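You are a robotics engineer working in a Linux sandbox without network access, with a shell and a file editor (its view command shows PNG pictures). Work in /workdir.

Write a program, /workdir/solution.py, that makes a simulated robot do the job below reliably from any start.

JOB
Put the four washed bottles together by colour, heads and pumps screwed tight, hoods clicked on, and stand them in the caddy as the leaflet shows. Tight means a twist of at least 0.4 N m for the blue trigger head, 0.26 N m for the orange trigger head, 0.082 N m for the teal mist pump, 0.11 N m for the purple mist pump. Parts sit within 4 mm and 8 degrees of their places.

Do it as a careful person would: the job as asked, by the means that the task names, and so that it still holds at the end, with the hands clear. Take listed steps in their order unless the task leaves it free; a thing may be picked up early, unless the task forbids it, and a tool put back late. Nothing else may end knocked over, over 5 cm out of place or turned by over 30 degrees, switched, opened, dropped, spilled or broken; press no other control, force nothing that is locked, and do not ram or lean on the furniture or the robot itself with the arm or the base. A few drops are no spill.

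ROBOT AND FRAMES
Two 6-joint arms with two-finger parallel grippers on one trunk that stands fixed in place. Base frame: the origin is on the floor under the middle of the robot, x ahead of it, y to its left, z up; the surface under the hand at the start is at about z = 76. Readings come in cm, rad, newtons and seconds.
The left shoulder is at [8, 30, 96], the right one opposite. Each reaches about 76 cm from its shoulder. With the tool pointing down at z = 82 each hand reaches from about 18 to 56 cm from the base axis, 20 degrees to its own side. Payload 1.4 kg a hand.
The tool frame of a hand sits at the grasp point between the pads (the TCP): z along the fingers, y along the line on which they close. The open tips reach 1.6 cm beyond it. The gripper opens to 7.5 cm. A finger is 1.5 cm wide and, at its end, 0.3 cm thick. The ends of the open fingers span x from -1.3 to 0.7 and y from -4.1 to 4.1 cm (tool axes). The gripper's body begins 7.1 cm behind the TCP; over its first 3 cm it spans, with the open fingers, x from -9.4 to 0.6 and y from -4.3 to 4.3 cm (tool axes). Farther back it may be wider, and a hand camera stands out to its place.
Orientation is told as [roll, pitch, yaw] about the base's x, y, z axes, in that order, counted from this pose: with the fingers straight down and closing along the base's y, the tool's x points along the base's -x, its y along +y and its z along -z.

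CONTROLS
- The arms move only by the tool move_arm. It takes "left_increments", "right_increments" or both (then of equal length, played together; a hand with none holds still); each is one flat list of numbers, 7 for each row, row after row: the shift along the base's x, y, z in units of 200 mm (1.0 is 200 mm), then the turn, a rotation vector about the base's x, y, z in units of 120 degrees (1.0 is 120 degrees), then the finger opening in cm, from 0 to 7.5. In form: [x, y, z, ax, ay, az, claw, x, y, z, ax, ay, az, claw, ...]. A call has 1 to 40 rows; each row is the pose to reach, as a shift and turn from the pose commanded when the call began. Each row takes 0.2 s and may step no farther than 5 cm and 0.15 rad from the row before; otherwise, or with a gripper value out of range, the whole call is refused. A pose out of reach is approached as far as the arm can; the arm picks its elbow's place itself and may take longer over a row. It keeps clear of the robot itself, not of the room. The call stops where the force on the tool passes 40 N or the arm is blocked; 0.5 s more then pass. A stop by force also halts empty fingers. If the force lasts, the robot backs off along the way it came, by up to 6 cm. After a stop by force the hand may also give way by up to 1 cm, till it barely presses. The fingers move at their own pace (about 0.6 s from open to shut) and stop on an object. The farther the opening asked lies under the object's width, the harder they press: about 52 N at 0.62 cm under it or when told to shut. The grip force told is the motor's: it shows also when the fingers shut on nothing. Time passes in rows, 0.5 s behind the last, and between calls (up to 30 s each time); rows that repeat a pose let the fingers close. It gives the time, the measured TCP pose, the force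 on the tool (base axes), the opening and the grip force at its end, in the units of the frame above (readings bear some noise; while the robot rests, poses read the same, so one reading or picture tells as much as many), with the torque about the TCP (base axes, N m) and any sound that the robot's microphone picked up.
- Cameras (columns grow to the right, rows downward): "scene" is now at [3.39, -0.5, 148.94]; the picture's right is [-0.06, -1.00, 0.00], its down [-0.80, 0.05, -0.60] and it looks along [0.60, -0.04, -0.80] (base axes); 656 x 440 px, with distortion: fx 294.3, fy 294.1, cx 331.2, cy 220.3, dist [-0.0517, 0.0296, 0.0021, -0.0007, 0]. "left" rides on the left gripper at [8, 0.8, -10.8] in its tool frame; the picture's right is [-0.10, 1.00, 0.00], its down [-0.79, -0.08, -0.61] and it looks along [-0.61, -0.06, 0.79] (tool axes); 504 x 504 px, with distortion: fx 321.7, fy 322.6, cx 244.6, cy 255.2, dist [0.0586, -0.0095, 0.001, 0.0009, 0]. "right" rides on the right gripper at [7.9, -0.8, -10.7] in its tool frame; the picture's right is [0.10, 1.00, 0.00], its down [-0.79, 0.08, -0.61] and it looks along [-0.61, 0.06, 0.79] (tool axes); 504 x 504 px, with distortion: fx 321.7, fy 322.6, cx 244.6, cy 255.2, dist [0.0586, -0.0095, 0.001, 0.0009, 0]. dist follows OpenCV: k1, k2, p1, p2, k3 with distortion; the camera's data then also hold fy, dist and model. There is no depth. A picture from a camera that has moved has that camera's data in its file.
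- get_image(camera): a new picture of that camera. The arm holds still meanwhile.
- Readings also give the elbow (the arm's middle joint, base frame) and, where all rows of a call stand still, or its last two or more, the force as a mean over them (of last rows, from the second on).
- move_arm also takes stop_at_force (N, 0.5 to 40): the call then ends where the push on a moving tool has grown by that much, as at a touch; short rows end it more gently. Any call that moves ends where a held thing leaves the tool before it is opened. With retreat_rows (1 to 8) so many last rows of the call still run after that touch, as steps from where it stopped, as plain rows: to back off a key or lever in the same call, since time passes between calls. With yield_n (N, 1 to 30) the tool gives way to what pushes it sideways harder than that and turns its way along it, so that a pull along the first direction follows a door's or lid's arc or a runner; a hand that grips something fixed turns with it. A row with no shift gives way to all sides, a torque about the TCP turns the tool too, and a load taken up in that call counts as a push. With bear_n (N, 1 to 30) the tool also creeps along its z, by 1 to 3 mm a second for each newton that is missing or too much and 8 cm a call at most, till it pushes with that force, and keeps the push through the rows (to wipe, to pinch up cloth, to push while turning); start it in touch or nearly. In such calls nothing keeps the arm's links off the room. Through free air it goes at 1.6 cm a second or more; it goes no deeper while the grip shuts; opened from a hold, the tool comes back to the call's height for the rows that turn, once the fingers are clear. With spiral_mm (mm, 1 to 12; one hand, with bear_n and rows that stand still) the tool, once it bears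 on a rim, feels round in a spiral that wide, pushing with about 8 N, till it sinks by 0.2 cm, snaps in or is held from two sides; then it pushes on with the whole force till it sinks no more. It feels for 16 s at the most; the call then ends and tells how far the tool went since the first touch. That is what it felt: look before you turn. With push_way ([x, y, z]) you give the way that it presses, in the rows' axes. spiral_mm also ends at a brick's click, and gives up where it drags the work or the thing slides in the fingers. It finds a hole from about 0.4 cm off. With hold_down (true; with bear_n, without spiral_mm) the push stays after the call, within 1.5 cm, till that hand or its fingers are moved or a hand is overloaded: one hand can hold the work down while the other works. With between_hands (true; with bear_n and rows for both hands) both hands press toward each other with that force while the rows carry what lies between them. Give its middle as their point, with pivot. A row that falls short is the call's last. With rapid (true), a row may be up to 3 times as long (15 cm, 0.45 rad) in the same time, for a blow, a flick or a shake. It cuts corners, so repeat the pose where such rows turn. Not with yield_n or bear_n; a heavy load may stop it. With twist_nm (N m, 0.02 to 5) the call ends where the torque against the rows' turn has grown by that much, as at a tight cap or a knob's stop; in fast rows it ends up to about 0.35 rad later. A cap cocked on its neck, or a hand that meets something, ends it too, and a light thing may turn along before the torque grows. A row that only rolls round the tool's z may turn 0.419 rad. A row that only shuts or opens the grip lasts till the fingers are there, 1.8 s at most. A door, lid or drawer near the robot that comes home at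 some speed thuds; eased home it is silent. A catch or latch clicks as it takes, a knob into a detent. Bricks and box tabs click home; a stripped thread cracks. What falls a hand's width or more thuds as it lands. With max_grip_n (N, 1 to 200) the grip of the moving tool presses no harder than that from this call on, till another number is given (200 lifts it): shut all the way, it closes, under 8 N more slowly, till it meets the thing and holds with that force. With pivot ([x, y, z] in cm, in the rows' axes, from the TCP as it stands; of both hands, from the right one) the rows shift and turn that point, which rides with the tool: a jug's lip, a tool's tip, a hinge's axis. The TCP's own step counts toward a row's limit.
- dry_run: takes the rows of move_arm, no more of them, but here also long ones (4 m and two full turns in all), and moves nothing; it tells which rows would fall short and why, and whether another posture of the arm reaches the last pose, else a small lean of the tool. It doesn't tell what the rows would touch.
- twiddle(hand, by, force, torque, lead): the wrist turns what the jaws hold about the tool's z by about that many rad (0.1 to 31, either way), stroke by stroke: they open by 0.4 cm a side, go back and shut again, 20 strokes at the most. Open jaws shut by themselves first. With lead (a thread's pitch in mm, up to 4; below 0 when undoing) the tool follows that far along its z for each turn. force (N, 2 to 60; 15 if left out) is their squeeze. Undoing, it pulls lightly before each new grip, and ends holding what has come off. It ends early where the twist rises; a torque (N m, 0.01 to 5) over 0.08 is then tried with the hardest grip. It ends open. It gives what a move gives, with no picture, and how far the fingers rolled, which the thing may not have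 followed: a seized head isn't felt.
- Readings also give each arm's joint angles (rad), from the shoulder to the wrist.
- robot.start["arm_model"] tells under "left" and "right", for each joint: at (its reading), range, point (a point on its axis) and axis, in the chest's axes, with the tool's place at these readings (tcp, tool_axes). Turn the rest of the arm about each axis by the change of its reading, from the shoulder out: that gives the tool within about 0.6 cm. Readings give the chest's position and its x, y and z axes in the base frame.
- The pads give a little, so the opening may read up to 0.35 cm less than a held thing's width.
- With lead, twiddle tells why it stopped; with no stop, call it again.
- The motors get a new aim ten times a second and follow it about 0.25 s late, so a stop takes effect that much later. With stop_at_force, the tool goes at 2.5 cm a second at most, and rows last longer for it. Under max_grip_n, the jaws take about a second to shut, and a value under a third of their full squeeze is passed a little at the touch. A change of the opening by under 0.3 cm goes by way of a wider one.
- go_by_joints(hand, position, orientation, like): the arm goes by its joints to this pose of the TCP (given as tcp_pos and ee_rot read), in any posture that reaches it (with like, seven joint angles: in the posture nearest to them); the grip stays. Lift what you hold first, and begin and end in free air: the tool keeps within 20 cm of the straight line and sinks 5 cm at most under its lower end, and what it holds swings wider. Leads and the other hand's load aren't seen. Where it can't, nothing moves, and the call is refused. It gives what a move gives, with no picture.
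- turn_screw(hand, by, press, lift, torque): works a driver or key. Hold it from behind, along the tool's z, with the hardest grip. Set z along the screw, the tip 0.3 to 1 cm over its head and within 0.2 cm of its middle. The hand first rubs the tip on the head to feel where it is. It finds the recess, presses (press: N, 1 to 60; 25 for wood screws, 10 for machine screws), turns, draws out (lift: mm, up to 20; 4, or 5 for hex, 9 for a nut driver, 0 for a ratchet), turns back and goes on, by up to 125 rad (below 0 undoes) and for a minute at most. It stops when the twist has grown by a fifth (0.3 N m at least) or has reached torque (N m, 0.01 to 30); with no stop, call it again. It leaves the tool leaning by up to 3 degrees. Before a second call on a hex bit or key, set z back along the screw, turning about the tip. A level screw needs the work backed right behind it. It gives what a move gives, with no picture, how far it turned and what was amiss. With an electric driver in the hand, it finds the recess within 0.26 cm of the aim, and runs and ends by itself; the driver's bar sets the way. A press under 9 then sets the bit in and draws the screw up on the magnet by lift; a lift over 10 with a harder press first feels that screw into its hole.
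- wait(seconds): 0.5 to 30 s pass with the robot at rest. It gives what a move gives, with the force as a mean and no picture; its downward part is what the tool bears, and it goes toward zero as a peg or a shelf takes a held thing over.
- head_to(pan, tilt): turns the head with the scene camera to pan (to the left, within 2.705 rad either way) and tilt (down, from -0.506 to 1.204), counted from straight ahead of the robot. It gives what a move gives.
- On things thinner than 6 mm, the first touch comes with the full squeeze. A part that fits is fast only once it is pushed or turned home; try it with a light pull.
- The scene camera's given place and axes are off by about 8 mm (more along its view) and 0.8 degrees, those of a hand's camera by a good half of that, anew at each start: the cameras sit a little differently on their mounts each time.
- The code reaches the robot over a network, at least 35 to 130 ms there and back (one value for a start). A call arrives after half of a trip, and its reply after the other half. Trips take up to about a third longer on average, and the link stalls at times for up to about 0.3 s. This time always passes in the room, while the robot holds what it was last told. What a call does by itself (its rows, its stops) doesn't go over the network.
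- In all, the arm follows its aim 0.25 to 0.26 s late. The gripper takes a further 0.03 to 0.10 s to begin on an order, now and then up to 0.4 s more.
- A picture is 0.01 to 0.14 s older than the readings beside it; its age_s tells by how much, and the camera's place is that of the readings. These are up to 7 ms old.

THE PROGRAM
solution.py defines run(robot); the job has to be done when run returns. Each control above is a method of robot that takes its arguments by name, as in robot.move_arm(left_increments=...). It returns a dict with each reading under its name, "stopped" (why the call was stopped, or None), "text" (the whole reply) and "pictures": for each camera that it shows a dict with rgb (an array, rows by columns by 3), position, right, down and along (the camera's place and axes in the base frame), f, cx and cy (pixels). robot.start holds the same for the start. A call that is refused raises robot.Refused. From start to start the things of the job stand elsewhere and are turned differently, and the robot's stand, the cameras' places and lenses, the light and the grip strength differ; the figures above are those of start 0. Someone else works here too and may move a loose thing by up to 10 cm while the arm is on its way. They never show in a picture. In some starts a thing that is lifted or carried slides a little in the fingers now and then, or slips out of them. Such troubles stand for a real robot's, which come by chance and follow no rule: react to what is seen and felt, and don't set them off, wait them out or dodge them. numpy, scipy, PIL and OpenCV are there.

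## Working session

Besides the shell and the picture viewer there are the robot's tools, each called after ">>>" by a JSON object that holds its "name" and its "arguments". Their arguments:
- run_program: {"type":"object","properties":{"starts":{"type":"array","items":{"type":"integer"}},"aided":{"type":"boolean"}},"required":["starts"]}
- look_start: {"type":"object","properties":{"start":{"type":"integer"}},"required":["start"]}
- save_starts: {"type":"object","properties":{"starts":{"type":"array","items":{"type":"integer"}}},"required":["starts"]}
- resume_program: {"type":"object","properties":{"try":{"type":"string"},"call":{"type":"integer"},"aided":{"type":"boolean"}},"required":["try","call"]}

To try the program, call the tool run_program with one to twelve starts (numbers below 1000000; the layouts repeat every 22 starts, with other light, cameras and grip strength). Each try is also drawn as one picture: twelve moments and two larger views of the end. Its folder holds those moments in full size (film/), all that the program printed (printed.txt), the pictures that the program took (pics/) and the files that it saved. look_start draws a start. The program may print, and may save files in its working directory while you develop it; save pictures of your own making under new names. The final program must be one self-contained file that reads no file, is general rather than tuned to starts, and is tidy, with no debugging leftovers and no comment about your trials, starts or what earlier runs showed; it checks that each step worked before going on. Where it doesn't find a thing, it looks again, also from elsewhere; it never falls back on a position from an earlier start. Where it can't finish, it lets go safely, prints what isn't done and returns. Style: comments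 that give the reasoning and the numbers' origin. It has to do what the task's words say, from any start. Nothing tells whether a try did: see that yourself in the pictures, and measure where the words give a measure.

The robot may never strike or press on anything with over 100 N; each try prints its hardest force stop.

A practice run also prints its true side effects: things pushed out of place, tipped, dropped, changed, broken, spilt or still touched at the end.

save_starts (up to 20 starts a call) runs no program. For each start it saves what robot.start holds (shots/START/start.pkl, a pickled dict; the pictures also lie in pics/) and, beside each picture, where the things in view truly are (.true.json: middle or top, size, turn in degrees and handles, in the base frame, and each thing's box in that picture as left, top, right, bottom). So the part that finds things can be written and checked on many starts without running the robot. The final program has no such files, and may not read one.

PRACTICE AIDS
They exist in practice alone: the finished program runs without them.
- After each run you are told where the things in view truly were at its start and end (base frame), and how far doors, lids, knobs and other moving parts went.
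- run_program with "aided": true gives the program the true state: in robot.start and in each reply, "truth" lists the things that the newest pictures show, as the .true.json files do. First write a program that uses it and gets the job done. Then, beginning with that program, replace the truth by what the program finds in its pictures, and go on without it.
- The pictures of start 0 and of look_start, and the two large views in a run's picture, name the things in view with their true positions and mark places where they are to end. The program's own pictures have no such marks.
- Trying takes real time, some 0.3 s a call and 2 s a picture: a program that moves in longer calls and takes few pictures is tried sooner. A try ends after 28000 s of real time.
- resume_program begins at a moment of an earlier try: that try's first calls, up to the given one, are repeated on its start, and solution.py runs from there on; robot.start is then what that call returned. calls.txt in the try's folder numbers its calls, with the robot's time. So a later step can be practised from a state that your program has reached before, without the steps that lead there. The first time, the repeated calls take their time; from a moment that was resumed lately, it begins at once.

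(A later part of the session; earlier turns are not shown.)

```bash
cd /workdir; cat src/a_geom.py src/b_arm.py src/c_models.py
```

```text
import copy
import heapq
import itertools
from functools import cached_property, lru_cache

import cv2
import numpy as np
from scipy.spatial import ConvexHull, KDTree
from scipy.spatial.transform import Rotation

cv2.setNumThreads(1)
RNG = np.random.default_rng(0)
DEG = np.pi / 180
UP = np.array([0.0, 0.0, 1.0])
norm = np.linalg.norm


class Failed(Exception):
    """A step did not work; the caller looks again and tries anew."""


# ---------------------------------------------------------------------------------------------
# Poses are 4 x 4 matrices in cm. Most helpers also take stacks of them.
# ---------------------------------------------------------------------------------------------

def unit(v):
    v = np.asarray(v, float)
    return v / np.maximum(norm(v, axis=-1, keepdims=True), 1e-9)


def rot(vector):
    vector = np.asarray(vector, float)
    return Rotation.from_rotvec(vector.reshape(-1, 3)).as_matrix().reshape(vector.shape + (3,))


def rotvec(R):
    return Rotation.from_matrix(R.reshape(-1, 3, 3)).as_rotvec().reshape(R.shape[:-1])


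def pose(p=(0, 0, 0), R=np.eye(3)):
    p, R = np.asarray(p, float), np.asarray(R, float)
    T = np.zeros(np.broadcast_shapes(p.shape[:-1], R.shape[:-2]) + (4, 4))
    T[..., :3, :3], T[..., :3, 3], T[..., 3, 3] = R, p, 1
    return T


def spin(axis, angle):
    """The pose that turns by angle about coordinate axis 0, 1 or 2."""
    angle = np.asarray(angle, float)
    T = np.zeros(angle.shape + (4, 4))
    i, j = (axis + 1) % 3, (axis + 2) % 3
    T[..., axis, axis] = T[..., 3, 3] = 1
    T[..., i, i] = T[..., j, j] = np.cos(angle)
    T[..., j, i], T[..., i, j] = np.sin(angle), -np.sin(angle)
    return T


def inv(T):
    R = np.swapaxes(T[..., :3, :3], -1, -2)
    return pose(-(R @ T[..., :3, 3:])[..., 0], R)


def carry(T, points):
    """Points of a body at pose T, in the frame that T is given in."""
    return points @ np.swapaxes(T[..., :3, :3], -1, -2) + T[..., None, :3, 3]


def at(T, point):
    return (T[..., :3, :3] @ np.asarray(point, float)[..., None])[..., 0] + T[..., :3, 3]


def shifted(T, by):
    return pose(by) @ T


def nudged(T, step, pivot):
    """T after a shift step[:3] and a turn step[3:] about pivot, both in the outer frame's axes."""
    R = rot(step[..., 3:])
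    return pose(pivot + step[..., :3] - (R @ pivot[..., None])[..., 0], R) @ T


def step_between(A, B, pivot):
    """The step with which nudged() takes A to B."""
    D = B @ inv(A)
    return np.concatenate([at(D, pivot) - pivot, rotvec(D[..., :3, :3])], -1)


def blend(A, B, parts):
    """Poses on the straight way from A to B."""
    pivot = A[:3, 3]
    return nudged(A, np.outer(parts, step_between(A, B, pivot)), pivot)


def swing(a, b):
    """The shortest rotation that takes direction a to b."""
    axis = np.cross(a, b)
    return rot(unit(axis) * np.arctan2(norm(axis, axis=-1), np.sum(a * b, -1))[..., None])


def angle(a, b):
    return np.arccos(np.clip(np.sum(unit(a) * unit(b), -1), -1, 1))


def wrap(a):
    return (a + np.pi) % (2 * np.pi) - np.pi


def spread(shift, turn):
    """Covariance of a step from its standard deviations in cm and degrees."""
    return np.diag(np.r_[np.ones(3) * shift, np.ones(3) * turn * DEG] ** 2)


# ---------------------------------------------------------------------------------------------
# Shapes are unions of convex solids. The same model serves for collision tests, for what hides
# what, and for the outlines that are matched with the pictures.
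# ---------------------------------------------------------------------------------------------

def box(xs, ys, zs):
    return np.stack(np.meshgrid(xs, ys, zs, indexing='ij'), -1).reshape(-1, 3).astype(float)


def ring(radius, z, centre=(0, 0), sides=20):
    a = np.arange(sides) * 2 * np.pi / sides
    return np.c_[centre[0] + radius * np.cos(a), centre[1] + radius * np.sin(a), np.full(sides, z)]


def lathe(profile, centre=(0, 0), sides=20):
    return np.vstack([ring(r, z, centre, sides) for r, z in profile])


def slab(outline, half_width):
    """An (x, z) outline drawn out to both sides along y."""
    return np.array([(x, y, z) for x, z in outline for y in (-half_width, half_width)], float)


def plate(xs, ys, zs, corner):
    """A box with rounded upright corners."""
    centres = itertools.product((xs[0] + corner, xs[1] - corner), (ys[0] + corner, ys[1] - corner))
    return np.vstack([ring(corner, z, c, 12) for c in centres for z in zs])


class Solid:
    def __init__(self, points, paint=''):
        hull = ConvexHull(points)
        self.paint, self.corners = paint, points[hull.vertices]
        self.low, self.high = points.min(0), points.max(0)
        self.planes = np.unique(hull.equations.round(4) + 0.0, axis=0)
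        self.triangles, normals = points[hull.simplices], hull.equations[:, :3]
        self.edges = []  # both ends, then the normals of both faces
        for face, others in enumerate(hull.neighbors):
            for k, other in enumerate(others):
                if face < other and normals[face] @ normals[other] < 0.9999:
                    ends = np.delete(self.triangles[face], k, 0)
                    self.edges.append([*ends, normals[face], normals[other]])

    def gap(self, points):
        """Distance to the solid, below zero inside. Off a corner it errs on the near side."""
        outside = norm(np.maximum(np.maximum(self.low - points, points - self.high), 0), axis=1)
        faces = (points @ self.planes[:, :3].T + self.planes[:, 3]).max(1)
        return np.where(faces > 0, np.maximum(faces, outside), faces)

    def entry(self, eye, rays, grow):
        """The multiple of each ray at which it enters the solid, or infinity."""
        found = np.full(len(rays), np.inf)
        middle = (self.low + self.high) / 2 - eye
        radius = norm(self.high - self.low) / 2 + abs(grow)
        near = np.flatnonzero(middle @ middle - (unit(rays) @ middle) ** 2 < radius ** 2)
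        slope = rays[near] @ self.planes[:, :3].T
        slope[slope == 0] = 1e-9
        t = (grow - self.planes[:, :3] @ eye - self.planes[:, 3]) / slope
        enter = np.where(slope < 0, t, -np.inf).max(1)
        leave = np.where(slope > 0, t, np.inf).min(1)
        found[near] = np.where((enter < leave) & (enter > 0), enter, np.inf)
        return found

    def skin(self, spacing):
        """Points about evenly spread over the surface, corners first."""
        dense = [self.corners]
        for a, b, c in self.triangles:
            n = int(2 * max(norm(b - a), norm(c - a), norm(c - b)) / spacing) + 2
            u, v = np.mgrid[0:1:n * 1j, 0:1:n * 1j].reshape(2, -1, 1)
            dense.append((a + u * (b - a) + v * (c - a))[(u + v)[:, 0] < 1.001])
        dense = np.vstack(dense)
        return dense[np.sort(np.unique(np.round(dense / spacing), axis=0, return_index=True)[1])]


class Shape:
    def __init__(self, solids, marks=()):
        """marks are closed lines on an upward face, such as a hole's rim."""
        self.solids = solids
        edges, paints = [], []
        for solid in filter(lambda s: s.paint, solids):
            # Where two solids of one paint butt, nothing shows.
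            a, b, n1, n2 = np.array(solid.edges).transpose(1, 0, 2)
            shown = np.ones(len(a), bool)
            for other in solids:
                if other is not solid and other.paint == solid.paint:
                    for way in (1, -1):
                        shown &= other.gap((a + b) / 2 + 0.03 * way * unit(n1 - n2)) > -0.005
            edges += list(itertools.compress(solid.edges, shown))
            paints += [solid.paint] * shown.sum()
        for line in marks:
            edges += [[a, b, UP, UP] for a, b in zip(line, np.roll(line, 1, 0))]
            paints += ['mark'] * len(line)
        self.edges, self.paints = np.array(edges).reshape(-1, 4, 3), np.array(paints)
        bend = np.sum(self.edges[:, 2] * self.edges[:, 3], 1)
        self.sharp = (bend < np.cos(55 * DEG)) | (self.paints == 'mark')
        self.corners = np.vstack([s.corners for s in solids])
        self.low, self.high = self.corners.min(0), self.corners.max(0)
        bulk = np.vstack([s.corners for s in solids if s.paint != 'tube'])
        self.centre = (bulk.min(0) + bulk.max(0)) / 2 * UP

    def gap(self, T, points, reach=3.0):
        """Distance of each point from the shape at pose T, capped at reach."""
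        found = np.full(len(points), float(reach))
        outer = carry(T, self.corners)
        near = np.flatnonzero(within(points, outer.min(0) - reach, outer.max(0) + reach))
        local = carry(inv(T), points[near])
        for solid in self.solids if len(near) else ():
            inside = within(local, solid.low - reach, solid.high + reach)
            found[near[inside]] = np.minimum(found[near[inside]], solid.gap(local[inside]))
        return found

    def entry(self, T, eye, rays, grow=0.0):
        eye, rays = at(inv(T), eye), rays @ T[:3, :3]
        return np.min([s.entry(eye, rays, grow) for s in self.solids], 0)

    def outline(self, eye, step):
        """Points on the silhouette and the creases that face eye, step rad apart as it sees them,
        with their edge's direction, the way out of the solid and the paint inside the edge."""
        a, b, n1, n2 = self.edges.transpose(1, 0, 2)
        faces1, faces2 = np.sum(n1 * (eye - a), 1) > 0, np.sum(n2 * (eye - a), 1) > 0
        rim = faces1 != faces2
        span = np.where(rim | (self.sharp & faces1), angle(a - eye, b - eye), 0)
        ends = np.cumsum(span)
        stops = np.arange(step / 2, ends[-1], step)
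        i = np.searchsorted(ends, stops)
        part = 1 - (ends[i] - stops) / span[i]
        far_a, far_b = norm(a[i] - eye, axis=1), norm(b[i] - eye, axis=1)
        part = (part * far_a / (part * far_a + (1 - part) * far_b))[:, None]
        return (a[i] + part * (b[i] - a[i]), unit(b[i] - a[i]), n1[i] + n2[i],
                np.where(rim[i], self.paints[i], 'crease'))

    @lru_cache(None)
    def skin(self, spacing):
        return np.vstack([s.skin(spacing) for s in self.solids])


def within(points, low, high):
    inside = (points[:, 2] > low[2]) & (points[:, 2] < high[2])
    for k in (0, 1):
        inside &= (points[:, k] > low[k]) & (points[:, k] < high[k])
    return inside


# ---------------------------------------------------------------------------------------------
# Arm kinematics. Lengths and joint ranges are those of robot.start["arm_model"]; the joint that
# cannot move is left out. A yaw joint carries three parallel pitch joints, then a side bend and
# a roll whose axes meet in the wrist point, so the inverse has a closed form.
# ---------------------------------------------------------------------------------------------

SIDE = {'left': 1, 'right': -1}
OTHER = {'left': 'right', 'right': 'left'}
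JOINT_LOW = np.array([-2.583, -1.536, 0.035, -1.536, 0.035, -2.059])
JOINT_HIGH = np.array([3.019, 2.059, 3.054, 1.536, 3.107, 2.059])
UPPER_ARM, FOREARM, FOREARM_KINK, WRIST_LINK = 26.4, 25.22, 0.2402, 7.39
WRIST = np.array([-4.37, 0, -16.66])  # the wrist point in the tool frame
TOOL_DOWN = np.diag([-1.0, 1, -1, 1])


def chain(hand, q):
    """Shoulder, elbow, last pitch joint and wrist point, and the tool's pose."""
    q, s = np.moveaxis(np.asarray(q, float), -1, 0), SIDE[hand]
    azimuth, pitch = -s * q[0], q[1] + q[2] + q[3]

    def link(length, a):
        return length * np.stack([np.sin(a) * np.cos(azimuth), np.sin(a) * np.sin(azimuth), np.cos(a)], -1)
    links = [link(2, np.pi / 2 + 0 * pitch) + [6, 30 * s, 96], link(UPPER_ARM, q[1]),
             link(FOREARM, q[1] + q[2] - FOREARM_KINK), link(WRIST_LINK, pitch)]
    joints = np.cumsum(np.stack(links, -2), -2)
    T = spin(2, azimuth) @ spin(1, pitch - np.pi) @ spin(0, s * (q[4] - np.pi / 2)) @ spin(2, s * q[5]) @ TOOL_DOWN
    T[..., :3, 3] = joints[..., 3, :] - T[..., :3, :3] @ WRIST
    return joints, T


def forward(hand, q):
    return chain(hand, q)[1]


def inverse(hand, T):
    """Joint angles for a tool pose. Out of reach, the elbow comes out beyond its range."""
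    s = SIDE[hand]
    x, y, h = np.moveaxis(at(T, WRIST) - [6, 30 * s, 96], -1, 0)
    azimuth = np.arctan2(y, x)
    local = spin(2, -azimuth) @ T
    pitch = np.arctan2(local[..., 0, 2], local[..., 2, 2]) % (2 * np.pi)
    bend = np.arcsin(np.clip(local[..., 1, 2], -1, 1))
    rest = spin(0, -bend) @ spin(1, np.pi - pitch) @ local @ TOOL_DOWN
    r, h = np.hypot(x, y) - 2 - WRIST_LINK * np.sin(pitch), h - WRIST_LINK * np.cos(pitch)
    fold = (r * r + h * h - UPPER_ARM ** 2 - FOREARM ** 2) / (2 * UPPER_ARM * FOREARM)
    elbow = np.arccos(np.clip(fold, -1, 1))
    shoulder = np.arctan2(r, h) - np.arctan2(FOREARM * np.sin(elbow), UPPER_ARM + FOREARM * np.cos(elbow))
    elbow = np.where(fold < 1, elbow + FOREARM_KINK, -fold)
    return np.stack([-s * azimuth, shoulder, elbow, pitch - shoulder - elbow, np.pi / 2 + s * bend,
                     s * np.arctan2(rest[..., 1, 0], rest[..., 0, 0])], -1)


def leeway(q):
    """How far, in rad, a posture is from a joint's end, a straight elbow or the wrist's dead point."""
    ends = np.minimum(q - JOINT_LOW, JOINT_HIGH - q).min(-1)
    return np.minimum(ends, np.minimum((q[..., 2] - FOREARM_KINK - 0.1) * 0.6, 1.4 - abs(q[..., 4] - np.pi / 2)))


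# ---------------------------------------------------------------------------------------------
# The robot's own shape, in the tool frame, as measured in pictures of it.
# ---------------------------------------------------------------------------------------------

FINGERTIP = 1.4  # how far the fingers reach beyond the TCP


def finger(side):
    """One finger with its inner face at y = 0. A section is z, then the spans in x and y."""
    sections = [box(xs, np.multiply(ys, side), [z]) for z, xs, ys in (
        (FINGERTIP, (-0.60, 0.68), (-0.03, 0.22)), (-1.42, (-2.94, 0.80), (0.05, 0.63)),
        (-5.07, (-5.96, 0.82), (0.16, 2.13)), (-5.9, (-7.4, 0.82), (0.2, 2.4)), (-8.5, (-9.5, 0.82), (0.2, 2.4)))]
    shape = Shape([Solid(np.vstack(sections[0:2]), 'dark'), Solid(np.vstack(sections[1:3]), 'dark'),
                   Solid(np.vstack(sections[2:]))])
    shape.sharp[:] = False  # black on black: only the silhouette shows
    return shape


FINGERS = {side: finger(side) for side in (1, -1)}
PALM = Shape([Solid(box((-9.4, 0.9), (-4.4, 4.4), (-9.3, -6.3))),
              Solid(lathe([(3.0, -20), (3.0, -9)], WRIST[:2], 12))])
MOUNT = {hand: pose([7.96, 0.79 * s, -10.73]) @ spin(2, 0.0997 * s) @ spin(1, -0.6575) @ spin(2, np.pi / 2)
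         for hand, s in SIDE.items()}
CAMERA_BODY = {hand: Shape([Solid(carry(MOUNT[hand], box((-1.4, 1.4), (-1.4, 1.4), (-1.7, 0.6)))),
                            Solid(box((-2, 7.5), (-1.2, 1.2), (-11.7, -10.3)))]) for hand in SIDE}


def fingers(T, opening):
    return [(shape, T @ pose([0, side * opening / 2, 0])) for side, shape in FINGERS.items()]


# ---------------------------------------------------------------------------------------------
# The furniture of the job, in the kit frame: the origin lies on the floor under the caddy's
# middle. Mat, racks, leaflet and tray keep their places round the caddy. Sizes are measured
# from pictures, to about half a millimetre.
# ---------------------------------------------------------------------------------------------

BENCH_TOP, MAT_TOP, CADDY_FLOOR, CADDY_TOP = 76.0, 76.6, 77.4, 80.2
MAT_X, MAT_Y = (-17, 13), (-38, 38)
BENCH_X, BENCH_Y = (-20.5, 51), (-78, 62)
# The leaflet's order from left to right, with each hole's y and radius.
HOLES = {'blue': (10.2, 2.9), 'teal': (2.8, 2.0), 'purple': (-2.8, 1.7), 'orange': (-10.2, 2.65)}


def rack(xs, ys, top):
    legs = [Solid(box(xs, (y - 0.2, y + 0.2), (MAT_TOP, top - 0.4)), 'leg') for y in (ys[0] + 0.45, ys[1] - 0.45)]
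    return Shape([Solid(plate(xs, ys, (top - 0.4, top), 0.4), 'grey')] + legs)


CADDY = Shape([Solid(plate((-4.12, 4.12), (-14, 14), (CADDY_TOP - 0.05, CADDY_TOP), 0.8), 'white'),
               Solid(box((-4.0, 4.0), (-13.7, 13.7), (MAT_TOP, CADDY_TOP - 0.05)))],
              [ring(radius, CADDY_TOP, (0, y), 32) for y, radius in HOLES.values()])
PUMP_RACK = rack((-6.2, -1.8), (-30, -17), 84.4)
HEAD_RACK = rack((4.3, 8.7), (-36, -16), 86.6)
MAT = Shape([Solid(box(MAT_X, MAT_Y, (MAT_TOP - 0.05, MAT_TOP)), 'mat')])
LEAFLET = Shape([Solid(slab([(14.3, 76.7), (29.3, 102.7), (29.35, 102.65), (14.35, 76.65)], 21.1) - [0, 15, 0], 'white'),
                 Solid(slab([(14.5, 76), (29.3, 102), (33.7, 76)], 20.8) - [0, 15, 0])])
TRAY_POSE = pose([21.7, -54.3, 0]) @ spin(2, 3 * DEG)
TRAY_RIM = Shape([Solid(plate((-12.15, 12.15), (-16.7, 16.7), (77.92, 77.97), 2.3), 'tray')])
TRAY = Shape([Solid(box(xs, ys, (BENCH_TOP, top))) for xs, ys, top in (
    ((-12.1, -11.2), (-16.5, 16.5), 78), ((11.2, 12.1), (-16.5, 16.5), 78), ((-12, 12), (-16.7, -15.7), 78),
    ((-12, 12), (15.7, 16.7), 78), ((-12, 12), (-16.5, 16.5), 76.3))])
BENCH = Shape([Solid(box(BENCH_X, BENCH_Y, (BENCH_TOP - 0.05, BENCH_TOP)), 'bench')])
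HOME = np.eye(4)
FURNITURE = [(shape, HOME) for shape in (CADDY, PUMP_RACK, HEAD_RACK, LEAFLET)]
LANDMARKS = FURNITURE + [(MAT, HOME), (BENCH, HOME), (TRAY_RIM, TRAY_POSE)]
# Sponge, basin, funnel, soap, beaker and brush as generous drums, then the wall and the side table.
CLUTTER = [(Shape([Solid(lathe([(radius, BENCH_TOP), (radius, BENCH_TOP + height)], (x, y), 10))]), HOME)
           for x, y, radius, height in ((20.5, 53, 6.3, 3.5), (43, 47, 14, 11), (36, 11, 4.5, 10),
                                        (46, 21.5, 4.5, 17), (47, -56, 4.5, 11), (46, -69, 6, 5))]
CLUTTER += [(Shape([Solid(box(*spans))]), HOME) for spans in (((51, 70), (-99, 99), (70, 170)),
                                                              ((-20, 20), (62, 99), (70, 88)))]
FIXTURES = FURNITURE + CLUTTER + [(TRAY, TRAY_POSE)]


def ground(points, border=0.0):
    """Height of the mat or the bench under points."""
    x, y = points[..., 0], points[..., 1]
    on_mat = (x > MAT_X[0] - border) & (x < MAT_X[1] + border) & (abs(y) < MAT_Y[1] + border)
    return np.where(on_mat, MAT_TOP, BENCH_TOP)


def in_caddy(T):
    return CADDY.gap(HOME, T[None, :3, 3] + 0.5 * UP)[0] < 0


# ---------------------------------------------------------------------------------------------
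# The parts. Each has its z along its axis, from a bottle's bottom or the lower rim of a collar
# or hood; a trigger head's nozzle points along its x.
# ---------------------------------------------------------------------------------------------

# Profile as (radius, z), then the neck's radius and the height of its lip.
BODIES = {
    'blue': ([(2.3, 0), (2.82, 0.5), (2.82, 4.9), (2.73, 6.5), (2.19, 8.3), (1.43, 10.3)], 1.21, 11.75),
    'orange': ([(2.03, 0), (2.56, 0.5), (2.56, 4.9), (2.46, 6.5), (2.08, 8.3), (1.39, 10.25)], 1.21, 11.75),
    'teal': ([(1.53, 0), (1.91, 0.4), (1.91, 6.1), (1.76, 6.6), (1.3, 7.1), (0.8, 7.5)], 0.74, 8.85),
    'purple': ([(1.23, 0), (1.62, 0.4), (1.62, 6.05), (1.56, 6.6), (1.23, 7.1), (0.8, 7.5)], 0.74, 8.85)}
CLOSURE = {'teal': 'pump', 'purple': 'pump', 'blue': 'head', 'orange': 'head'}
TUBE = {'pump': 6.8, 'head': 9.1}
SEAT = {'pump': 7.72, 'head': 10.25}  # a tight collar's lower rim above the bottle's bottom
LOOSE = {'pump': 8.1, 'head': 10.9}  # the same before the thread takes
STARTED = {'pump': 7.92, 'head': 10.65}  # and after half a turn
HOOD_SEAT = SEAT['pump'] + 1.42
# Handles run along a part's axis; only a nozzle runs along the z of this frame.
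NOZZLE = pose(4.68 * UP) @ spin(1, np.pi / 2) @ spin(2, np.pi / 2)
MAKESHIFT = ('tube', 'nozzle')  # handles that are good for getting a part out, but not for fitting it


def pieces(kind, colour):
    """A part's solids as (points, paint), and its handles as (what, lowest z, highest z, width)."""
    if kind == 'body':
        profile, neck, lip = BODIES[colour]
        return ([(lathe(profile), colour), (lathe([(neck, profile[-1][1]), (neck, lip)]), colour)],
                [('body', 0.6, 6.3, 2 * profile[1][0]), ('neck', profile[-1][1] + 0.1, lip, 2 * neck)])
    if kind == 'hood':
        return [(lathe([(1.09, 0), (1.09, 2.33)]), colour)], [('hood', 0, 2.33, 2.18)]
    if kind == 'pump':
        return ([(lathe([(1.17, 0), (1.17, 1.32), (1.05, 1.44)]), colour),
                 (lathe([(0.9, 1.44), (0.9, 1.76), (0.57, 1.93)]), 'white'),
                 (lathe([(0.57, 1.93), (0.57, 3.2)], sides=12), 'white'),
                 (lathe([(0.15, -TUBE[kind]), (0.15, 0)], sides=8), 'tube')],
                [('collar', 0, 1.35, 2.34)])
    shroud = [(-3.26, 3.75), (-3.23, 4.21), (-1.21, 5.16), (3.55, 5.16), (3.55, 4.12), (0.5, 3.56), (-1.5, 3.5)]
    knee = [(2.99, 2.1), (2.45, 2.0)]
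    return ([(lathe([(1.66, 0), (1.66, 1.57), (1.51, 1.72)]), colour),
             (lathe([(1.06, 1.72), (0.95, 3.12)], sides=14), 'white'), (slab(shroud, 0.88), 'white'),
             (box((3.55, 4.5), (-0.61, 0.61), (4.22, 5.14)), colour),
             (slab([(2.21, 3.8), (3.1, 3.8)] + knee, 0.5), colour),
             (slab(knee + [(3.06, 0.99), (4.05, 0.23), (4.27, 0.45)], 0.5), colour),
             (lathe([(0.2, -TUBE[kind]), (0.2, 0)], sides=8), 'tube')],
            [('collar', 0, 1.6, 3.32), ('shroud', 3.6, 5.16, 1.76), ('tube', -TUBE[kind], -0.5, 0.4),
             ('nozzle', 3.4, 4.5, 1.0)])


@lru_cache(None)
def model(colour, kinds, tight):
    """The shape of one part, or of a bottle with further parts on it, with its handles."""
    solids, handles, marks = [], [], []
    for k, kind in enumerate(kinds):
        z = (SEAT if tight else STARTED).get(kind, HOOD_SEAT) if k else 0
        own, grips = pieces(kind, colour)
        hidden = (('tube',) if k else ()) + (('white',) if 'hood' in kinds else ())
        solids += [Solid(points + z * UP, paint) for points, paint in own if paint not in hidden]
        handles += [(what, low + z, high + z, width) for what, low, high, width in grips
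                    if len(kinds) == 1 or what in ('body', 'collar', 'shroud')]
    if kinds == ('body',):
        marks = [ring(BODIES[colour][1] - 0.06, BODIES[colour][2])]
    shape = Shape(solids, marks)
    shape.handles, shape.round = handles, 'head' not in kinds
    return shape
```

```bash
cd /workdir; cat src/d_view.py src/e_calib.py src/f_cell.py
```

```text
# ---------------------------------------------------------------------------------------------
# Pictures, and fitting a shape's outline to them
# ---------------------------------------------------------------------------------------------

def camera_pose(picture):
    u, _, v = np.linalg.svd(np.c_[picture['right'], picture['down'], picture['along']])
    return pose(picture['position'], u @ v)


def sample(image, uv):
    """Bilinear values of an image at a 2-D array of pixel places."""
    return cv2.remap(image, uv.astype(np.float32), None, cv2.INTER_LINEAR, borderMode=cv2.BORDER_REPLICATE)


def lookup(image, uv):
    """Nearest values of an image at any array of pixel places; the border counts for all beyond."""
    u = np.clip(uv[..., 0] + 0.5, 0, image.shape[1] - 1).astype(np.int32)
    v = np.clip(uv[..., 1] + 0.5, 0, image.shape[0] - 1).astype(np.int32)
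    return image[v, u]


def chroma(rgb):
    """Red against green, blue against both, and brightness; as logarithms, so shade hardly tells."""
    r, g, b = np.moveaxis(np.log(rgb + 12), -1, 0)
    return np.stack([r - g, b - (r + g) / 2, (r + g + b) / 3], -1)


def ramp(x, low, high):
    return np.clip((x - low) / (high - low), 0, 1)


# The mat is the reference against each camera's colour cast; white lies this far from it. Round
# white, each colour has its hue and the saturation at which it parts from tray, rack and mat.
WHITE = np.float32([-0.12, 0.19, 0])
HUES = {'teal': (158, 0.2), 'blue': (113, 0.28), 'purple': (66, 0.18), 'orange': (-50, 0.45)}


class View:
    """An undistorted picture with its camera's pose."""

    def __init__(self, picture, camera):
        self.pose, self.f = camera, picture['f']
        self.centre = np.array([picture['cx'], picture['cy']])
        lens = np.array([[self.f, 0, picture['cx']], [0, picture['fy'], picture['cy']], [0, 0, 1]])
        ideal = lens.copy()
        ideal[1, 1] = self.f
        self.size = np.array(picture['rgb'].shape[1::-1])
        maps = cv2.initUndistortRectifyMap(lens, np.array(picture['dist'], float), None, ideal,
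                                           tuple(self.size), cv2.CV_32FC1)
        self.rgb = cv2.remap(np.float32(picture['rgb']), *maps, cv2.INTER_LINEAR, borderMode=cv2.BORDER_REPLICATE)
        # Logarithms make an edge equally strong in light and in shade. Colour counts more than
        # brightness, since shadows change only the latter.
        r, g, b = cv2.split(np.log(cv2.GaussianBlur(self.rgb, (0, 0), 0.7) + 30))
        self.tones = cv2.merge([(r + g + b) / 3, 1.3 * (r - g), 1.3 * (b - (r + g) / 2)])
        # A patch of pure black is no part of the room, and its border is no edge.
        self.lit = cv2.erode(np.uint8(cv2.blur(self.rgb.max(2), (9, 9)) > 2.5), np.ones((21, 21))) > 0
        self.robot, self.cache = [], {}  # robot: (shape, pose in the camera's frame) of what it saw of itself

    def project(self, points):
        local = carry(inv(self.pose), points)
        depth = np.maximum(local[..., 2], 1e-3)
        return local[..., :2] / depth[..., None] * self.f + self.centre, depth

    def rays(self, uv):
        return np.c_[(uv - self.centre) / self.f, np.ones(len(uv))] @ self.pose[:3, :3].T

    def shows(self, points, blockers, border=4):
        """Which points lie in the picture with nothing in front of them."""
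        uv, depth = self.project(points)
        seen = (depth > 2) & (uv > border).all(1) & (uv < self.size - border).all(1) & lookup(self.lit, uv)
        eye = self.pose[:3, 3]
        for shape, T, grow in blockers + [(s, self.pose @ T, grow) for s, T, grow in self.robot]:
            i = np.flatnonzero(seen)
            seen[i] = shape.entry(T, eye, points[i] - eye, grow) > 1
        return seen

    def find_mat(self, blockers, otherwise):
        """The mat's chroma in this picture, if enough of it shows."""
        points = box(np.arange(-16, 13, 1.5), np.arange(-37, 38, 1.5), [MAT_TOP])
        points = points[self.shows(points, blockers)]
        self.mat = np.median(chroma(lookup(self.rgb, self.project(points)[0])), 0) if len(points) > 60 else otherwise
        return self.mat

    @cached_property
    def tints(self):
        return np.float32(chroma(cv2.GaussianBlur(self.rgb, (0, 0), 0.8)) - self.mat - WHITE)

    def paint(self, colour):
        """How surely each pixel has that colour, from 0 to 1."""
        if colour not in self.cache:
            (x, y, light), (hue, least) = cv2.split(self.tints), HUES[colour]
            self.cache[colour] = (ramp(abs(wrap(np.arctan2(y, x) - hue * DEG)), 30 * DEG, 17 * DEG)
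                                  * ramp(np.hypot(x, y), least - 0.06, least + 0.06) * ramp(light, -1.7, -1.4))
        return self.cache[colour]

    def edge_field(self, blur):
        """Thinned edges as complex numbers of twice their normal's angle, blurred. Matched with an
        outline's direction it is about 1 on an edge and averages out in print and other clutter."""
        if 'edges' not in self.cache:
            gx, gy = (cv2.Sobel(self.tones, cv2.CV_32F, *d, scale=1 / 8) for d in ((1, 0), (0, 1)))
            field = np.dstack([(gx * gx - gy * gy).sum(2), 2 * (gx * gy).sum(2)])
            power = cv2.magnitude(field[..., 0], field[..., 1]) + 1e-9
            strength = np.sqrt(power)
            ridge = np.clip((strength - 0.75 * cv2.blur(strength, (7, 7))) / (strength + 0.02), 0, 1)
            self.cache['edges'] = field * (ridge / power)[..., None]
        if blur not in self.cache:
            field = cv2.GaussianBlur(self.cache['edges'], (0, 0), blur) * (1.6 * blur)
            field /= np.maximum(1, cv2.magnitude(field[..., 0], field[..., 1]))[..., None]
            field[[0, -1]] = field[:, [0, -1]] = 0
            self.cache[blur] = field[..., 0] + 1j * field[..., 1]
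        return self.cache[blur]


class Trace:
    """The visible outline of some shapes in one view, and how it moves when they take a step."""

    def __init__(self, view, parts, pivot, blockers, pixels):
        self.view, eye, found = view, view.pose[:3, 3], []
        for shape, T in parts:
            points, along, out, paints = shape.outline(at(inv(T), eye), pixels / view.f)
            found.append((carry(T, points), along @ T[:3, :3].T, out @ T[:3, :3].T, paints))
        points, along, out, paints = map(np.concatenate, zip(*found))
        seen = view.shows(points, [(s, T, -0.03) for s, T in parts] + blockers)
        self.share = seen.mean() if len(seen) else 0
        self.points, self.along, out, self.paints = points[seen], along[seen], out[seen], paints[seen]
        self.uv, depth = view.project(self.points)
        R = view.pose[:3, :3].T
        lens = (view.f * R[:2] - (self.uv - view.centre)[:, :, None] * R[2]) / depth[:, None, None]
        self.motion = np.concatenate([lens, np.cross((self.points - pivot)[:, None], lens)], 2)
        normal = unit((lens @ self.along[..., None])[:, ::-1, 0] * [1, -1])
        self.normal = normal * np.where(np.sum(normal * (lens @ out[..., None])[..., 0], 1) < 0, -1, 1)[:, None]
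        self.slope = (self.normal[:, None] @ self.motion)[:, 0]

    def match(self, steps, blur):
        """Summed edge support for each of many trial steps."""
        uv = self.uv + (steps @ self.motion.reshape(-1, 6).T).reshape(len(steps), -1, 2)
        way = (self.normal[:, 0] - 1j * self.normal[:, 1]).astype(np.complex64) ** 2
        return (lookup(self.view.edge_field(blur), uv) @ way).real

    def profiles(self, reach):
        """Edge likelihood along each point's normal, in half pixels."""
        offsets = np.arange(-reach - 0.5, reach + 0.6, 0.5)
        uv = self.uv[:, None] + offsets[:, None] * self.normal[:, None]
        aside = 1.2 * self.normal[:, None, ::-1] * [1, -1]
        tones = sum(sample(self.view.tones, uv + k * aside) for k in (-1, 0, 1)) / 3
        change = norm(tones[:, 2:] - tones[:, :-2], axis=2)
        crest = (change / cv2.dilate(change, np.ones((1, 9))).clip(1e-6)) ** 4
        return offsets[1:-1], crest * change ** 2 / (change ** 2 + 0.03 ** 2)


class Fit:
    """Moves parts (shapes with poses) as one body till their outline lies on the views' edges.

    cover is the covariance of the first guess, as a step about pivot. A wide one starts with a
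    random search on blurred edges; the last stages settle to a fraction of a pixel. The results
    are move (the rigid correction), weight (its inverse covariance from the pictures alone),
    count (outline points in view) and support (the share of them that found an edge).
    """

    def __init__(self, views, parts, pivot, cover, blockers=(), pixels=5):
        self.views, self.parts, self.pivot, self.pixels = views, parts, pivot, pixels
        self.blockers, self.prior = list(blockers), np.linalg.inv(cover)
        self.move, self.weight, self.count, self.support = np.eye(4), np.zeros((6, 6)), 0, 0.0
        if self.trace():
            self.search(cover)
        for widths in ((3, 2, 1.5), (1.5, 1, 0.8, 0.8)):
            if self.trace():
                self.settle(widths)

    def trace(self):
        self.step = step_between(np.eye(4), self.move, self.pivot)
        self.here = at(self.move, self.pivot)
        parts = [(shape, self.move @ T) for shape, T in self.parts]
        self.traces = [Trace(v, parts, self.here, self.blockers, self.pixels) for v in self.views]
        self.traces = [t for t in self.traces if len(t.uv) > 5]
        self.count = sum(len(t.uv) for t in self.traces)
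        return self.count > 10

    def search(self, cover):
        slope = np.vstack([t.slope for t in self.traces])
        mean = np.zeros(6)
        for _ in range(8):
            pixels = np.sqrt(np.mean(np.sum(slope @ cover * slope, 1)))
            if pixels < 1.3:
                break
            blur = 8 if pixels > 16 else 4 if pixels > 6 else 2
            steps = mean + RNG.normal(size=(400, 6)) @ np.linalg.cholesky(cover).T
            steps[0] = mean
            # Neighbouring points err together, so the whole outline counts as 150 witnesses at most.
            score = sum(t.match(steps, blur) for t in self.traces) * min(1, 150 / self.count)
            best = steps[np.argsort(0.5 * np.sum(steps @ self.prior * steps, 1) - score)[:20]]
            mean, cover = (best[0] + best[:8].mean(0)) / 2, 0.6 * np.cov(best.T) + 0.15 * cover
        self.move = nudged(self.move, mean, self.here)

    def settle(self, widths):
        offsets, likely = zip(*(t.profiles(2.5 * widths[0] + 1) for t in self.traces))
        offsets, likely = offsets[0], np.vstack(likely)
        slope, step = np.vstack([t.slope for t in self.traces]), np.zeros(6)
        for width in np.repeat(widths, 2):
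            pull = likely * np.exp(-0.5 * ((offsets - (slope @ step)[:, None]) / width) ** 2)
            total = pull.sum(1) + 1e-9
            trust = (total / (total + 0.6)) ** 2 * min(1, 150 / self.count) / width ** 2
            self.weight = slope.T * trust @ slope
            step = np.linalg.solve(self.weight + self.prior,
                                   slope.T @ (trust * (pull @ offsets) / total) - self.prior @ self.step)
        self.found = total > 0.7
        self.support = self.found.mean()
        self.move = nudged(self.move, step, self.here)


# ---------------------------------------------------------------------------------------------
# Where a hand truly is. The readings are off by degrees, mostly as if each joint's zero were
# wrong, so a Kalman filter learns those offsets from every picture that shows the furniture.
# ---------------------------------------------------------------------------------------------

class Calibration:
    """The state: joint offsets, a step of the arm's foot, a step of the tool, and the joints'
    play, which is forgotten as they move on. The spreads are those seen over many postures."""

    PLAY = 0.13 * DEG

    def __init__(self, hand, base):
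        self.hand, self.base, self.mount = hand, base, MOUNT[hand]
        self.state, self.last = np.zeros(24), np.zeros(6)
        self.cover = np.diag(np.r_[[1.4 * DEG] * 4, [2 * DEG] * 2, [1.1] * 3, [0.5 * DEG] * 3,
                                   [0.06] * 3, [0.25 * DEG] * 3, [self.PLAY] * 6] ** 2)
        # Whatever the offsets, the fingertips are read nearly right in the middle of the workspace.
        q = inverse(hand, pose([40, 25 * SIDE[hand], 88]) @ TOOL_DOWN)
        self.learn(q, self.tool(q), np.linalg.inv(spread([0.9, 0.9, 0.6], 30)), self.tool(q)[:3, 3])

    def frames(self, state):
        return nudged(self.base, state[6:12], at(self.base, [40, 15 * SIDE[self.hand], 90])), \
            nudged(HOME, state[12:18], np.zeros(3)), state[:6] + state[18:]

    def tool(self, q, state=None):
        foot, tip, offsets = self.frames(self.state if state is None else state)
        return foot @ forward(self.hand, q + offsets) @ tip

    def body(self, q):
        """The places of the joints and the tool's pose, for one posture or many."""
        foot, tip, offsets = self.frames(self.state)
        joints, T = chain(self.hand, q + offsets)
        return carry(foot, joints), foot @ T @ tip

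    def posture(self, T):
        """The joint readings at which the tool truly is at T."""
        foot, tip, offsets = self.frames(self.state)
        return inverse(self.hand, inv(foot) @ T @ inv(tip)) - offsets

    def moved_to(self, q):
        keep = np.r_[np.ones(18), np.exp(-abs(q - self.last) / 0.15)]
        self.state, self.last = self.state * keep, q
        self.cover = self.cover * np.outer(keep, keep) + np.diag((1 - keep ** 2) * self.PLAY ** 2)

    def slope(self, q, pivot):
        T = self.tool(q)
        trials = np.array([self.tool(q, self.state + 1e-4 * e) for e in np.eye(24)])
        return step_between(T, trials, pivot).T / 1e-4

    def doubt(self, q, pivot):
        """Covariance of the tool's pose, as a step about pivot."""
        slope = self.slope(q, pivot)
        return slope @ self.cover @ slope.T

    def learn(self, q, T, weight, pivot):
        slope = self.slope(q, pivot)
        gain = self.cover @ slope.T @ np.linalg.inv(weight @ slope @ self.cover @ slope.T + np.eye(6)) @ weight
        self.state = self.state + gain @ step_between(self.tool(q), T, pivot)
        self.cover = self.cover - gain @ slope @ self.cover
        self.cover = (self.cover + self.cover.T) / 2


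# ---------------------------------------------------------------------------------------------
# The robot and what is known of the things round it
# ---------------------------------------------------------------------------------------------

FULL_OPEN = 7.5
PARKED = np.array([-0.9, -0.2, 1.7, 1.0, 1.57, 0.0])  # raised and swung aside, off the scene camera's view
# The plate that carries the arms, with the margin that the robot keeps from it, both shoulders
# and the camera mast, in the base frame.
PLATE = (17.4, 86.2)  # its front and its top
TRUNK = Shape([Solid(box((-12, PLATE[0]), (-45, 45), (70, PLATE[1])))]
              + [Solid(lathe([(radius, 70), (radius, top)], centre, 10))
                 for centre, radius, top in (((6, 30), 7, 101), ((6, -30), 7, 101), ((-3, 0), 7, 160))])
# The finger racks fill the foot of a hand camera's picture from side to side.
FINGER_RACKS = Shape([Solid(box((-9, 1), (-12, 12), (-9, -6.3)))])


class Thing:
    """A loose part. A bottle's kinds grow as further parts go on it."""

    def __init__(self, colour, kind):
        self.colour, self.kinds = colour, (kind,)
        self.pose = None
        self.missing, self.inspected, self.tight = True, False, False

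    def __str__(self):
        return f"{self.colour} {'bottle' if len(self.kinds) > 1 else self.kinds[0]}"

    @property
    def shape(self):
        return model(self.colour, self.kinds, self.tight)

    @property
    def middle(self):
        return at(self.pose, self.shape.centre)

    @property
    def standing(self):
        return self.pose[2, 2] > 0.99

    @property
    def round(self):
        return self.shape.round


class Arm(Calibration):
    def __init__(self, hand, base):
        super().__init__(hand, base)
        self.claw = FULL_OPEN  # the opening last asked for
        self.held = self.grip = None  # the thing in the fingers and its pose in the tool frame
        self.pick = None  # the grasp that the fingers are in or about to take
        self.refuge = None  # while the hand is among things: a pose that it can go straight back to

    def read(self, reply):
        def value(name):
            return np.array(reply[f'{self.hand}_{name}'], float)
        self.reading = pose(value('tcp_pos'), Rotation.from_euler('xyz', value('ee_rot')).as_matrix()) @ TOOL_DOWN
        self.q = np.delete(value('joint angles'), 2)
        self.opening = float(value('opening'))
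        self.force, self.torque = value('ft_force'), value('torque')
        self.moved_to(self.q)
        self.locate()

    def locate(self):
        self.pose = self.tool(self.q)
        if self.held:
            self.held.pose = self.pose @ self.grip

    @property
    def parked(self):
        return abs(self.q - PARKED).max() < 0.1

    def shapes(self, q=None, opening=None):
        """The arm as an obstacle."""
        joints, T = self.body(self.q if q is None else q)
        motor = joints[3] + np.outer([3.5, 9], self.motor_way(joints))
        links = [(joints[0], joints[1], 4.5), (joints[1], joints[2], 4), (joints[2], joints[3], 3.8), (*motor, 3.8)]
        found = [(rod(round(norm(b - a)), radius), pose(a, swing(UP, unit(b - a)))) for a, b, radius in links]
        return found + fingers(T, self.opening if opening is None else opening) + [(PALM, T), (CAMERA_BODY[self.hand], T)]

    def motor_way(self, joints):
        """The side bend's motor stands off the wrist point along that joint's axis."""
        across = unit(np.cross(joints[..., 1, :] - joints[..., 0, :], joints[..., 2, :] - joints[..., 1, :]))
        return np.cross(unit(joints[..., 3, :] - joints[..., 2, :]), across)


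@lru_cache(None)
def rod(length, radius):
    return Shape([Solid(lathe([(radius, -1), (radius, length + 1)], sides=8))])


class Cell:
    """Moves the arms, takes pictures, and keeps the poses of arms and things in the kit frame."""

    def __init__(self, robot):
        self.robot = robot
        self.things = [Thing(colour, kind) for colour, closure in CLOSURE.items()
                       for kind in ('body', closure, 'hood')[:3 if closure == 'pump' else 2]]
        self.mats = dict.fromkeys(('scene', *SIDE), np.float32([0.16, -0.29, 4.3]))  # each camera's last view of the mat
        self.heard = ''
        self.wary = False  # something is lost, and may stand anywhere
        self.arms = {hand: Arm(hand, HOME) for hand in SIDE}
        self.read(robot.start)

    def read(self, reply):
        self.reply, self.heard = reply, self.heard + reply['text'].partition('heard:')[2]
        for arm in self.arms.values():
            arm.read(reply)
        for arm in self.arms.values():
            if arm.held and arm.opening < min(0.5, arm.pick.width - 0.45):
                thing, arm.held = arm.held, None
                thing.missing = True
                raise Failed(f'the {thing} slipped out of the fingers')

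    def note(self, *what):  # DEV
        pass  # DEV

    def other(self, arm):
        return self.arms[OTHER[arm.hand]]

    def free_arms(self):
        return [arm for arm in self.arms.values() if not arm.held]

    def holder(self, thing):
        return next((arm for arm in self.arms.values() if arm.held is thing), None)

    def part(self, colour, kind):
        """That part, or None once it is on its bottle."""
        return next((t for t in self.things if (t.colour, t.kinds[0]) == (colour, kind)), None)

    @property
    def base(self):
        return self.arms['left'].base

    def loose(self, *without):
        return [(t.shape, t.pose) for t in self.things if t.pose is not None and t not in without]

    def move(self, arm, steps, **options):
        """One call of move_arm; each of the steps is a shift in cm and a turn in rad."""
        rows = np.c_[np.array(steps) / np.repeat([20, 120 * DEG], 3), np.full(len(steps), arm.claw)]
        try:
            reply = self.robot.move_arm(**{f'{arm.hand}_increments': rows.ravel().tolist()}, **options)
        except self.robot.Refused as reason:
            raise Failed(f'the robot refused a move: {reason}')
        self.read(reply)

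    def play(self, arm, postures, **options):
        """Runs through postures, one a row. Returns why the robot stopped, or None."""
        poses = forward(arm.hand, postures)
        while len(poses):
            # A call ends before half a turn, where its rotation vectors would flip.
            steps = step_between(arm.reading, poses[:40], arm.reading[:3, 3])
            count = int(np.argmax(np.r_[norm(steps[:, 3:], axis=1) > 2.9, True]))
            self.move(arm, steps[:count], **options)
            if self.reply['stopped'] or 'out of reach' in self.reply['text']:
                return self.reply['stopped'] or 'out of reach'
            poses = poses[count:]

    def follow(self, arm, path, speed=1.0, **options):
        """Follows a dense path of postures. At speed 1 a row goes 3.5 cm or 0.12 rad, well inside
        the rows' limits; the first and last rows are shorter, so as not to fling what is held."""
        path = np.vstack([arm.q, path])
        T = forward(arm.hand, path)
        turns = norm(rotvec(T[1:, :3, :3] @ np.swapaxes(T[:-1, :3, :3], 1, 2)), axis=1)
        effort = np.max([norm(np.diff(T[:, :3, 3], axis=0), axis=1) / 3.5, turns / 0.12,
                         abs(np.diff(path, axis=0)).max(1) / 0.16], 0)
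        effort = np.r_[0, np.cumsum(effort + 1e-9)] / speed
        steps = np.r_[0.5, np.ones(max(0, int(np.ceil(effort[-1])) - 1)), 0.5]
        stops = np.cumsum(steps) / steps.sum() * effort[-1]
        return self.play(arm, np.transpose([np.interp(stops, effort, joint) for joint in path.T]), **options)

    def line(self, arm, T, speed=0.35, **options):
        """Moves the tool straight to T."""
        path = arm.posture(blend(arm.pose, T, np.linspace(0, 1, 25)[1:]))
        if leeway(path).min() < min(0, leeway(arm.q)) - 0.02:
            raise Failed(f'the {arm.hand} arm cannot go straight there')
        return self.follow(arm, path, speed, **options)

    def settle(self, arm, T, tolerance=0.1, point=(0, 0, 0)):
        """The soft joints stop short; rows count from the last command, so asking for the rest
        helps. A joint that breaks loose tends to overshoot, hence not all of the rest. What counts
        is the place of a point given in the tool frame."""
        for part in (0.9, 0.7, 0.7, 0.7):
            pivot = at(arm.pose, point)
            error = step_between(arm.pose, T, pivot)
            if norm(error[:3]) < tolerance and norm(error[3:]) < 0.8 * DEG:
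                break
            self.line(arm, nudged(arm.pose, part * error, pivot))

    def jaws(self, arm, opening, force=200):
        arm.claw = float(np.clip(opening, 0, FULL_OPEN))
        self.move(arm, [[0] * 6], max_grip_n=force)

    def picture(self, camera):
        return self.robot.get_image(camera=camera)['pictures'][camera]

    def hand_view(self, arm):
        """A picture from a hand. The furniture in it tells where that hand truly is."""
        view = View(self.picture(arm.hand), arm.pose @ arm.mount)
        tool = inv(arm.mount)
        view.robot = [(s, T, 0.12) for s, T in fingers(tool, arm.opening) + [(PALM, tool), (FINGER_RACKS, tool)]]
        blockers = [(s, T, 0.2) for s, T in self.loose() + self.other(arm).shapes()]
        pivot = arm.pose[:3, 3]
        doubt = 1.5 * arm.doubt(arm.q, pivot)
        tries = 4 if np.trace(doubt[:3, :3]) > 0.3 else 1
        fit = max((Fit([view], LANDMARKS, pivot, doubt, blockers) for _ in range(tries)), key=lambda f: f.support)
        self.note('text', f'kit {arm.hand[0]} n{fit.count} sup{fit.support:.2f}', fit.step * [1, 1, 1, 57, 57, 57], 'doubt', np.sqrt(np.diag(doubt / 1.5)) * [1, 1, 1, 57, 57, 57])
        if fit.support > 0.6 and fit.count > 50:
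            arm.learn(arm.q, inv(fit.move) @ arm.pose, fit.weight / 2, pivot)
            arm.locate()
        view.pose = arm.pose @ arm.mount
        self.dress(view, [self.other(arm)])
        self.mats[arm.hand] = view.find_mat([(s, T, 0.3) for s, T in FURNITURE + self.loose()], self.mats[arm.hand])
        return view

    def dress(self, view, arms):
        """Notes which parts of the robot stand in a view's way."""
        view.robot += [(s, inv(view.pose) @ T, 0.3) for arm in arms for s, T in arm.shapes()]

    def scene_view(self):
        picture = self.picture('scene')
        view = View(picture, self.base @ camera_pose(picture))
        self.dress(view, self.arms.values())
        blockers = [(s, T, 0.2) for s, T in self.loose()]
        fit = max((Fit([view], LANDMARKS, view.pose[:3, 3], spread(0.8, 0.8), blockers) for _ in range(2)),
                  key=lambda f: f.support)
        if fit.support > 0.6:
            view.pose = inv(fit.move) @ view.pose
        self.mats['scene'] = view.find_mat([(s, T, 0.3) for s, T in FURNITURE + self.loose()], self.mats['scene'])
        return view

    def find_kit(self):
        """Finds the caddy and its surroundings anywhere in front of the robot, and so the robot's
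        place in the kit frame. The bench is level, which leaves x, y and the turn."""
        picture = self.picture('scene')
        view = View(picture, camera_pose(picture))
        self.dress(view, self.arms.values())
        best = None
        for x, y in itertools.product((42, 49, 56), (-19, -12, -5, 2, 9)):
            kit = pose([x, y, 0])
            for cover in (spread([3, 3, 0.6], [0.6, 0.6, 2]), spread(0.6, 0.6)):
                fit = Fit([view], [(s, kit @ T) for s, T in LANDMARKS], at(kit, 78 * UP), cover)
                kit = fit.move @ kit
            if best is None or fit.support > best[0]:
                best = fit.support, kit
        if best[0] < 0.7:
            return False
        camera = inv(best[1]) @ view.pose
        turn = spin(2, rotvec(best[1][:3, :3].T)[2])
        base = shifted(turn, (camera[:3, 3] - at(turn, view.pose[:3, 3])) * [1, 1, 0])
        self.arms = {hand: Arm(hand, base) for hand in SIDE}
        self.read(self.reply)
        return True

    def find_fingers(self, arm):
        """A hand camera sits up to a centimetre from its nominal place; the open fingers show how."""
        view = View(self.picture(arm.hand), MOUNT[arm.hand])
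        roots = [(Shape([Solid(box((-9.4, 1.5), (-9, 9), (-9, -5)))]), HOME, 0)]
        fit = max((Fit([view], fingers(HOME, arm.opening), view.pose[:3, 3], spread(0.45, 0.4), roots, 3)
                   for _ in range(4)), key=lambda f: f.support)
        arm.mount = inv(fit.move) @ view.pose
        return fit.support > 0.85
```

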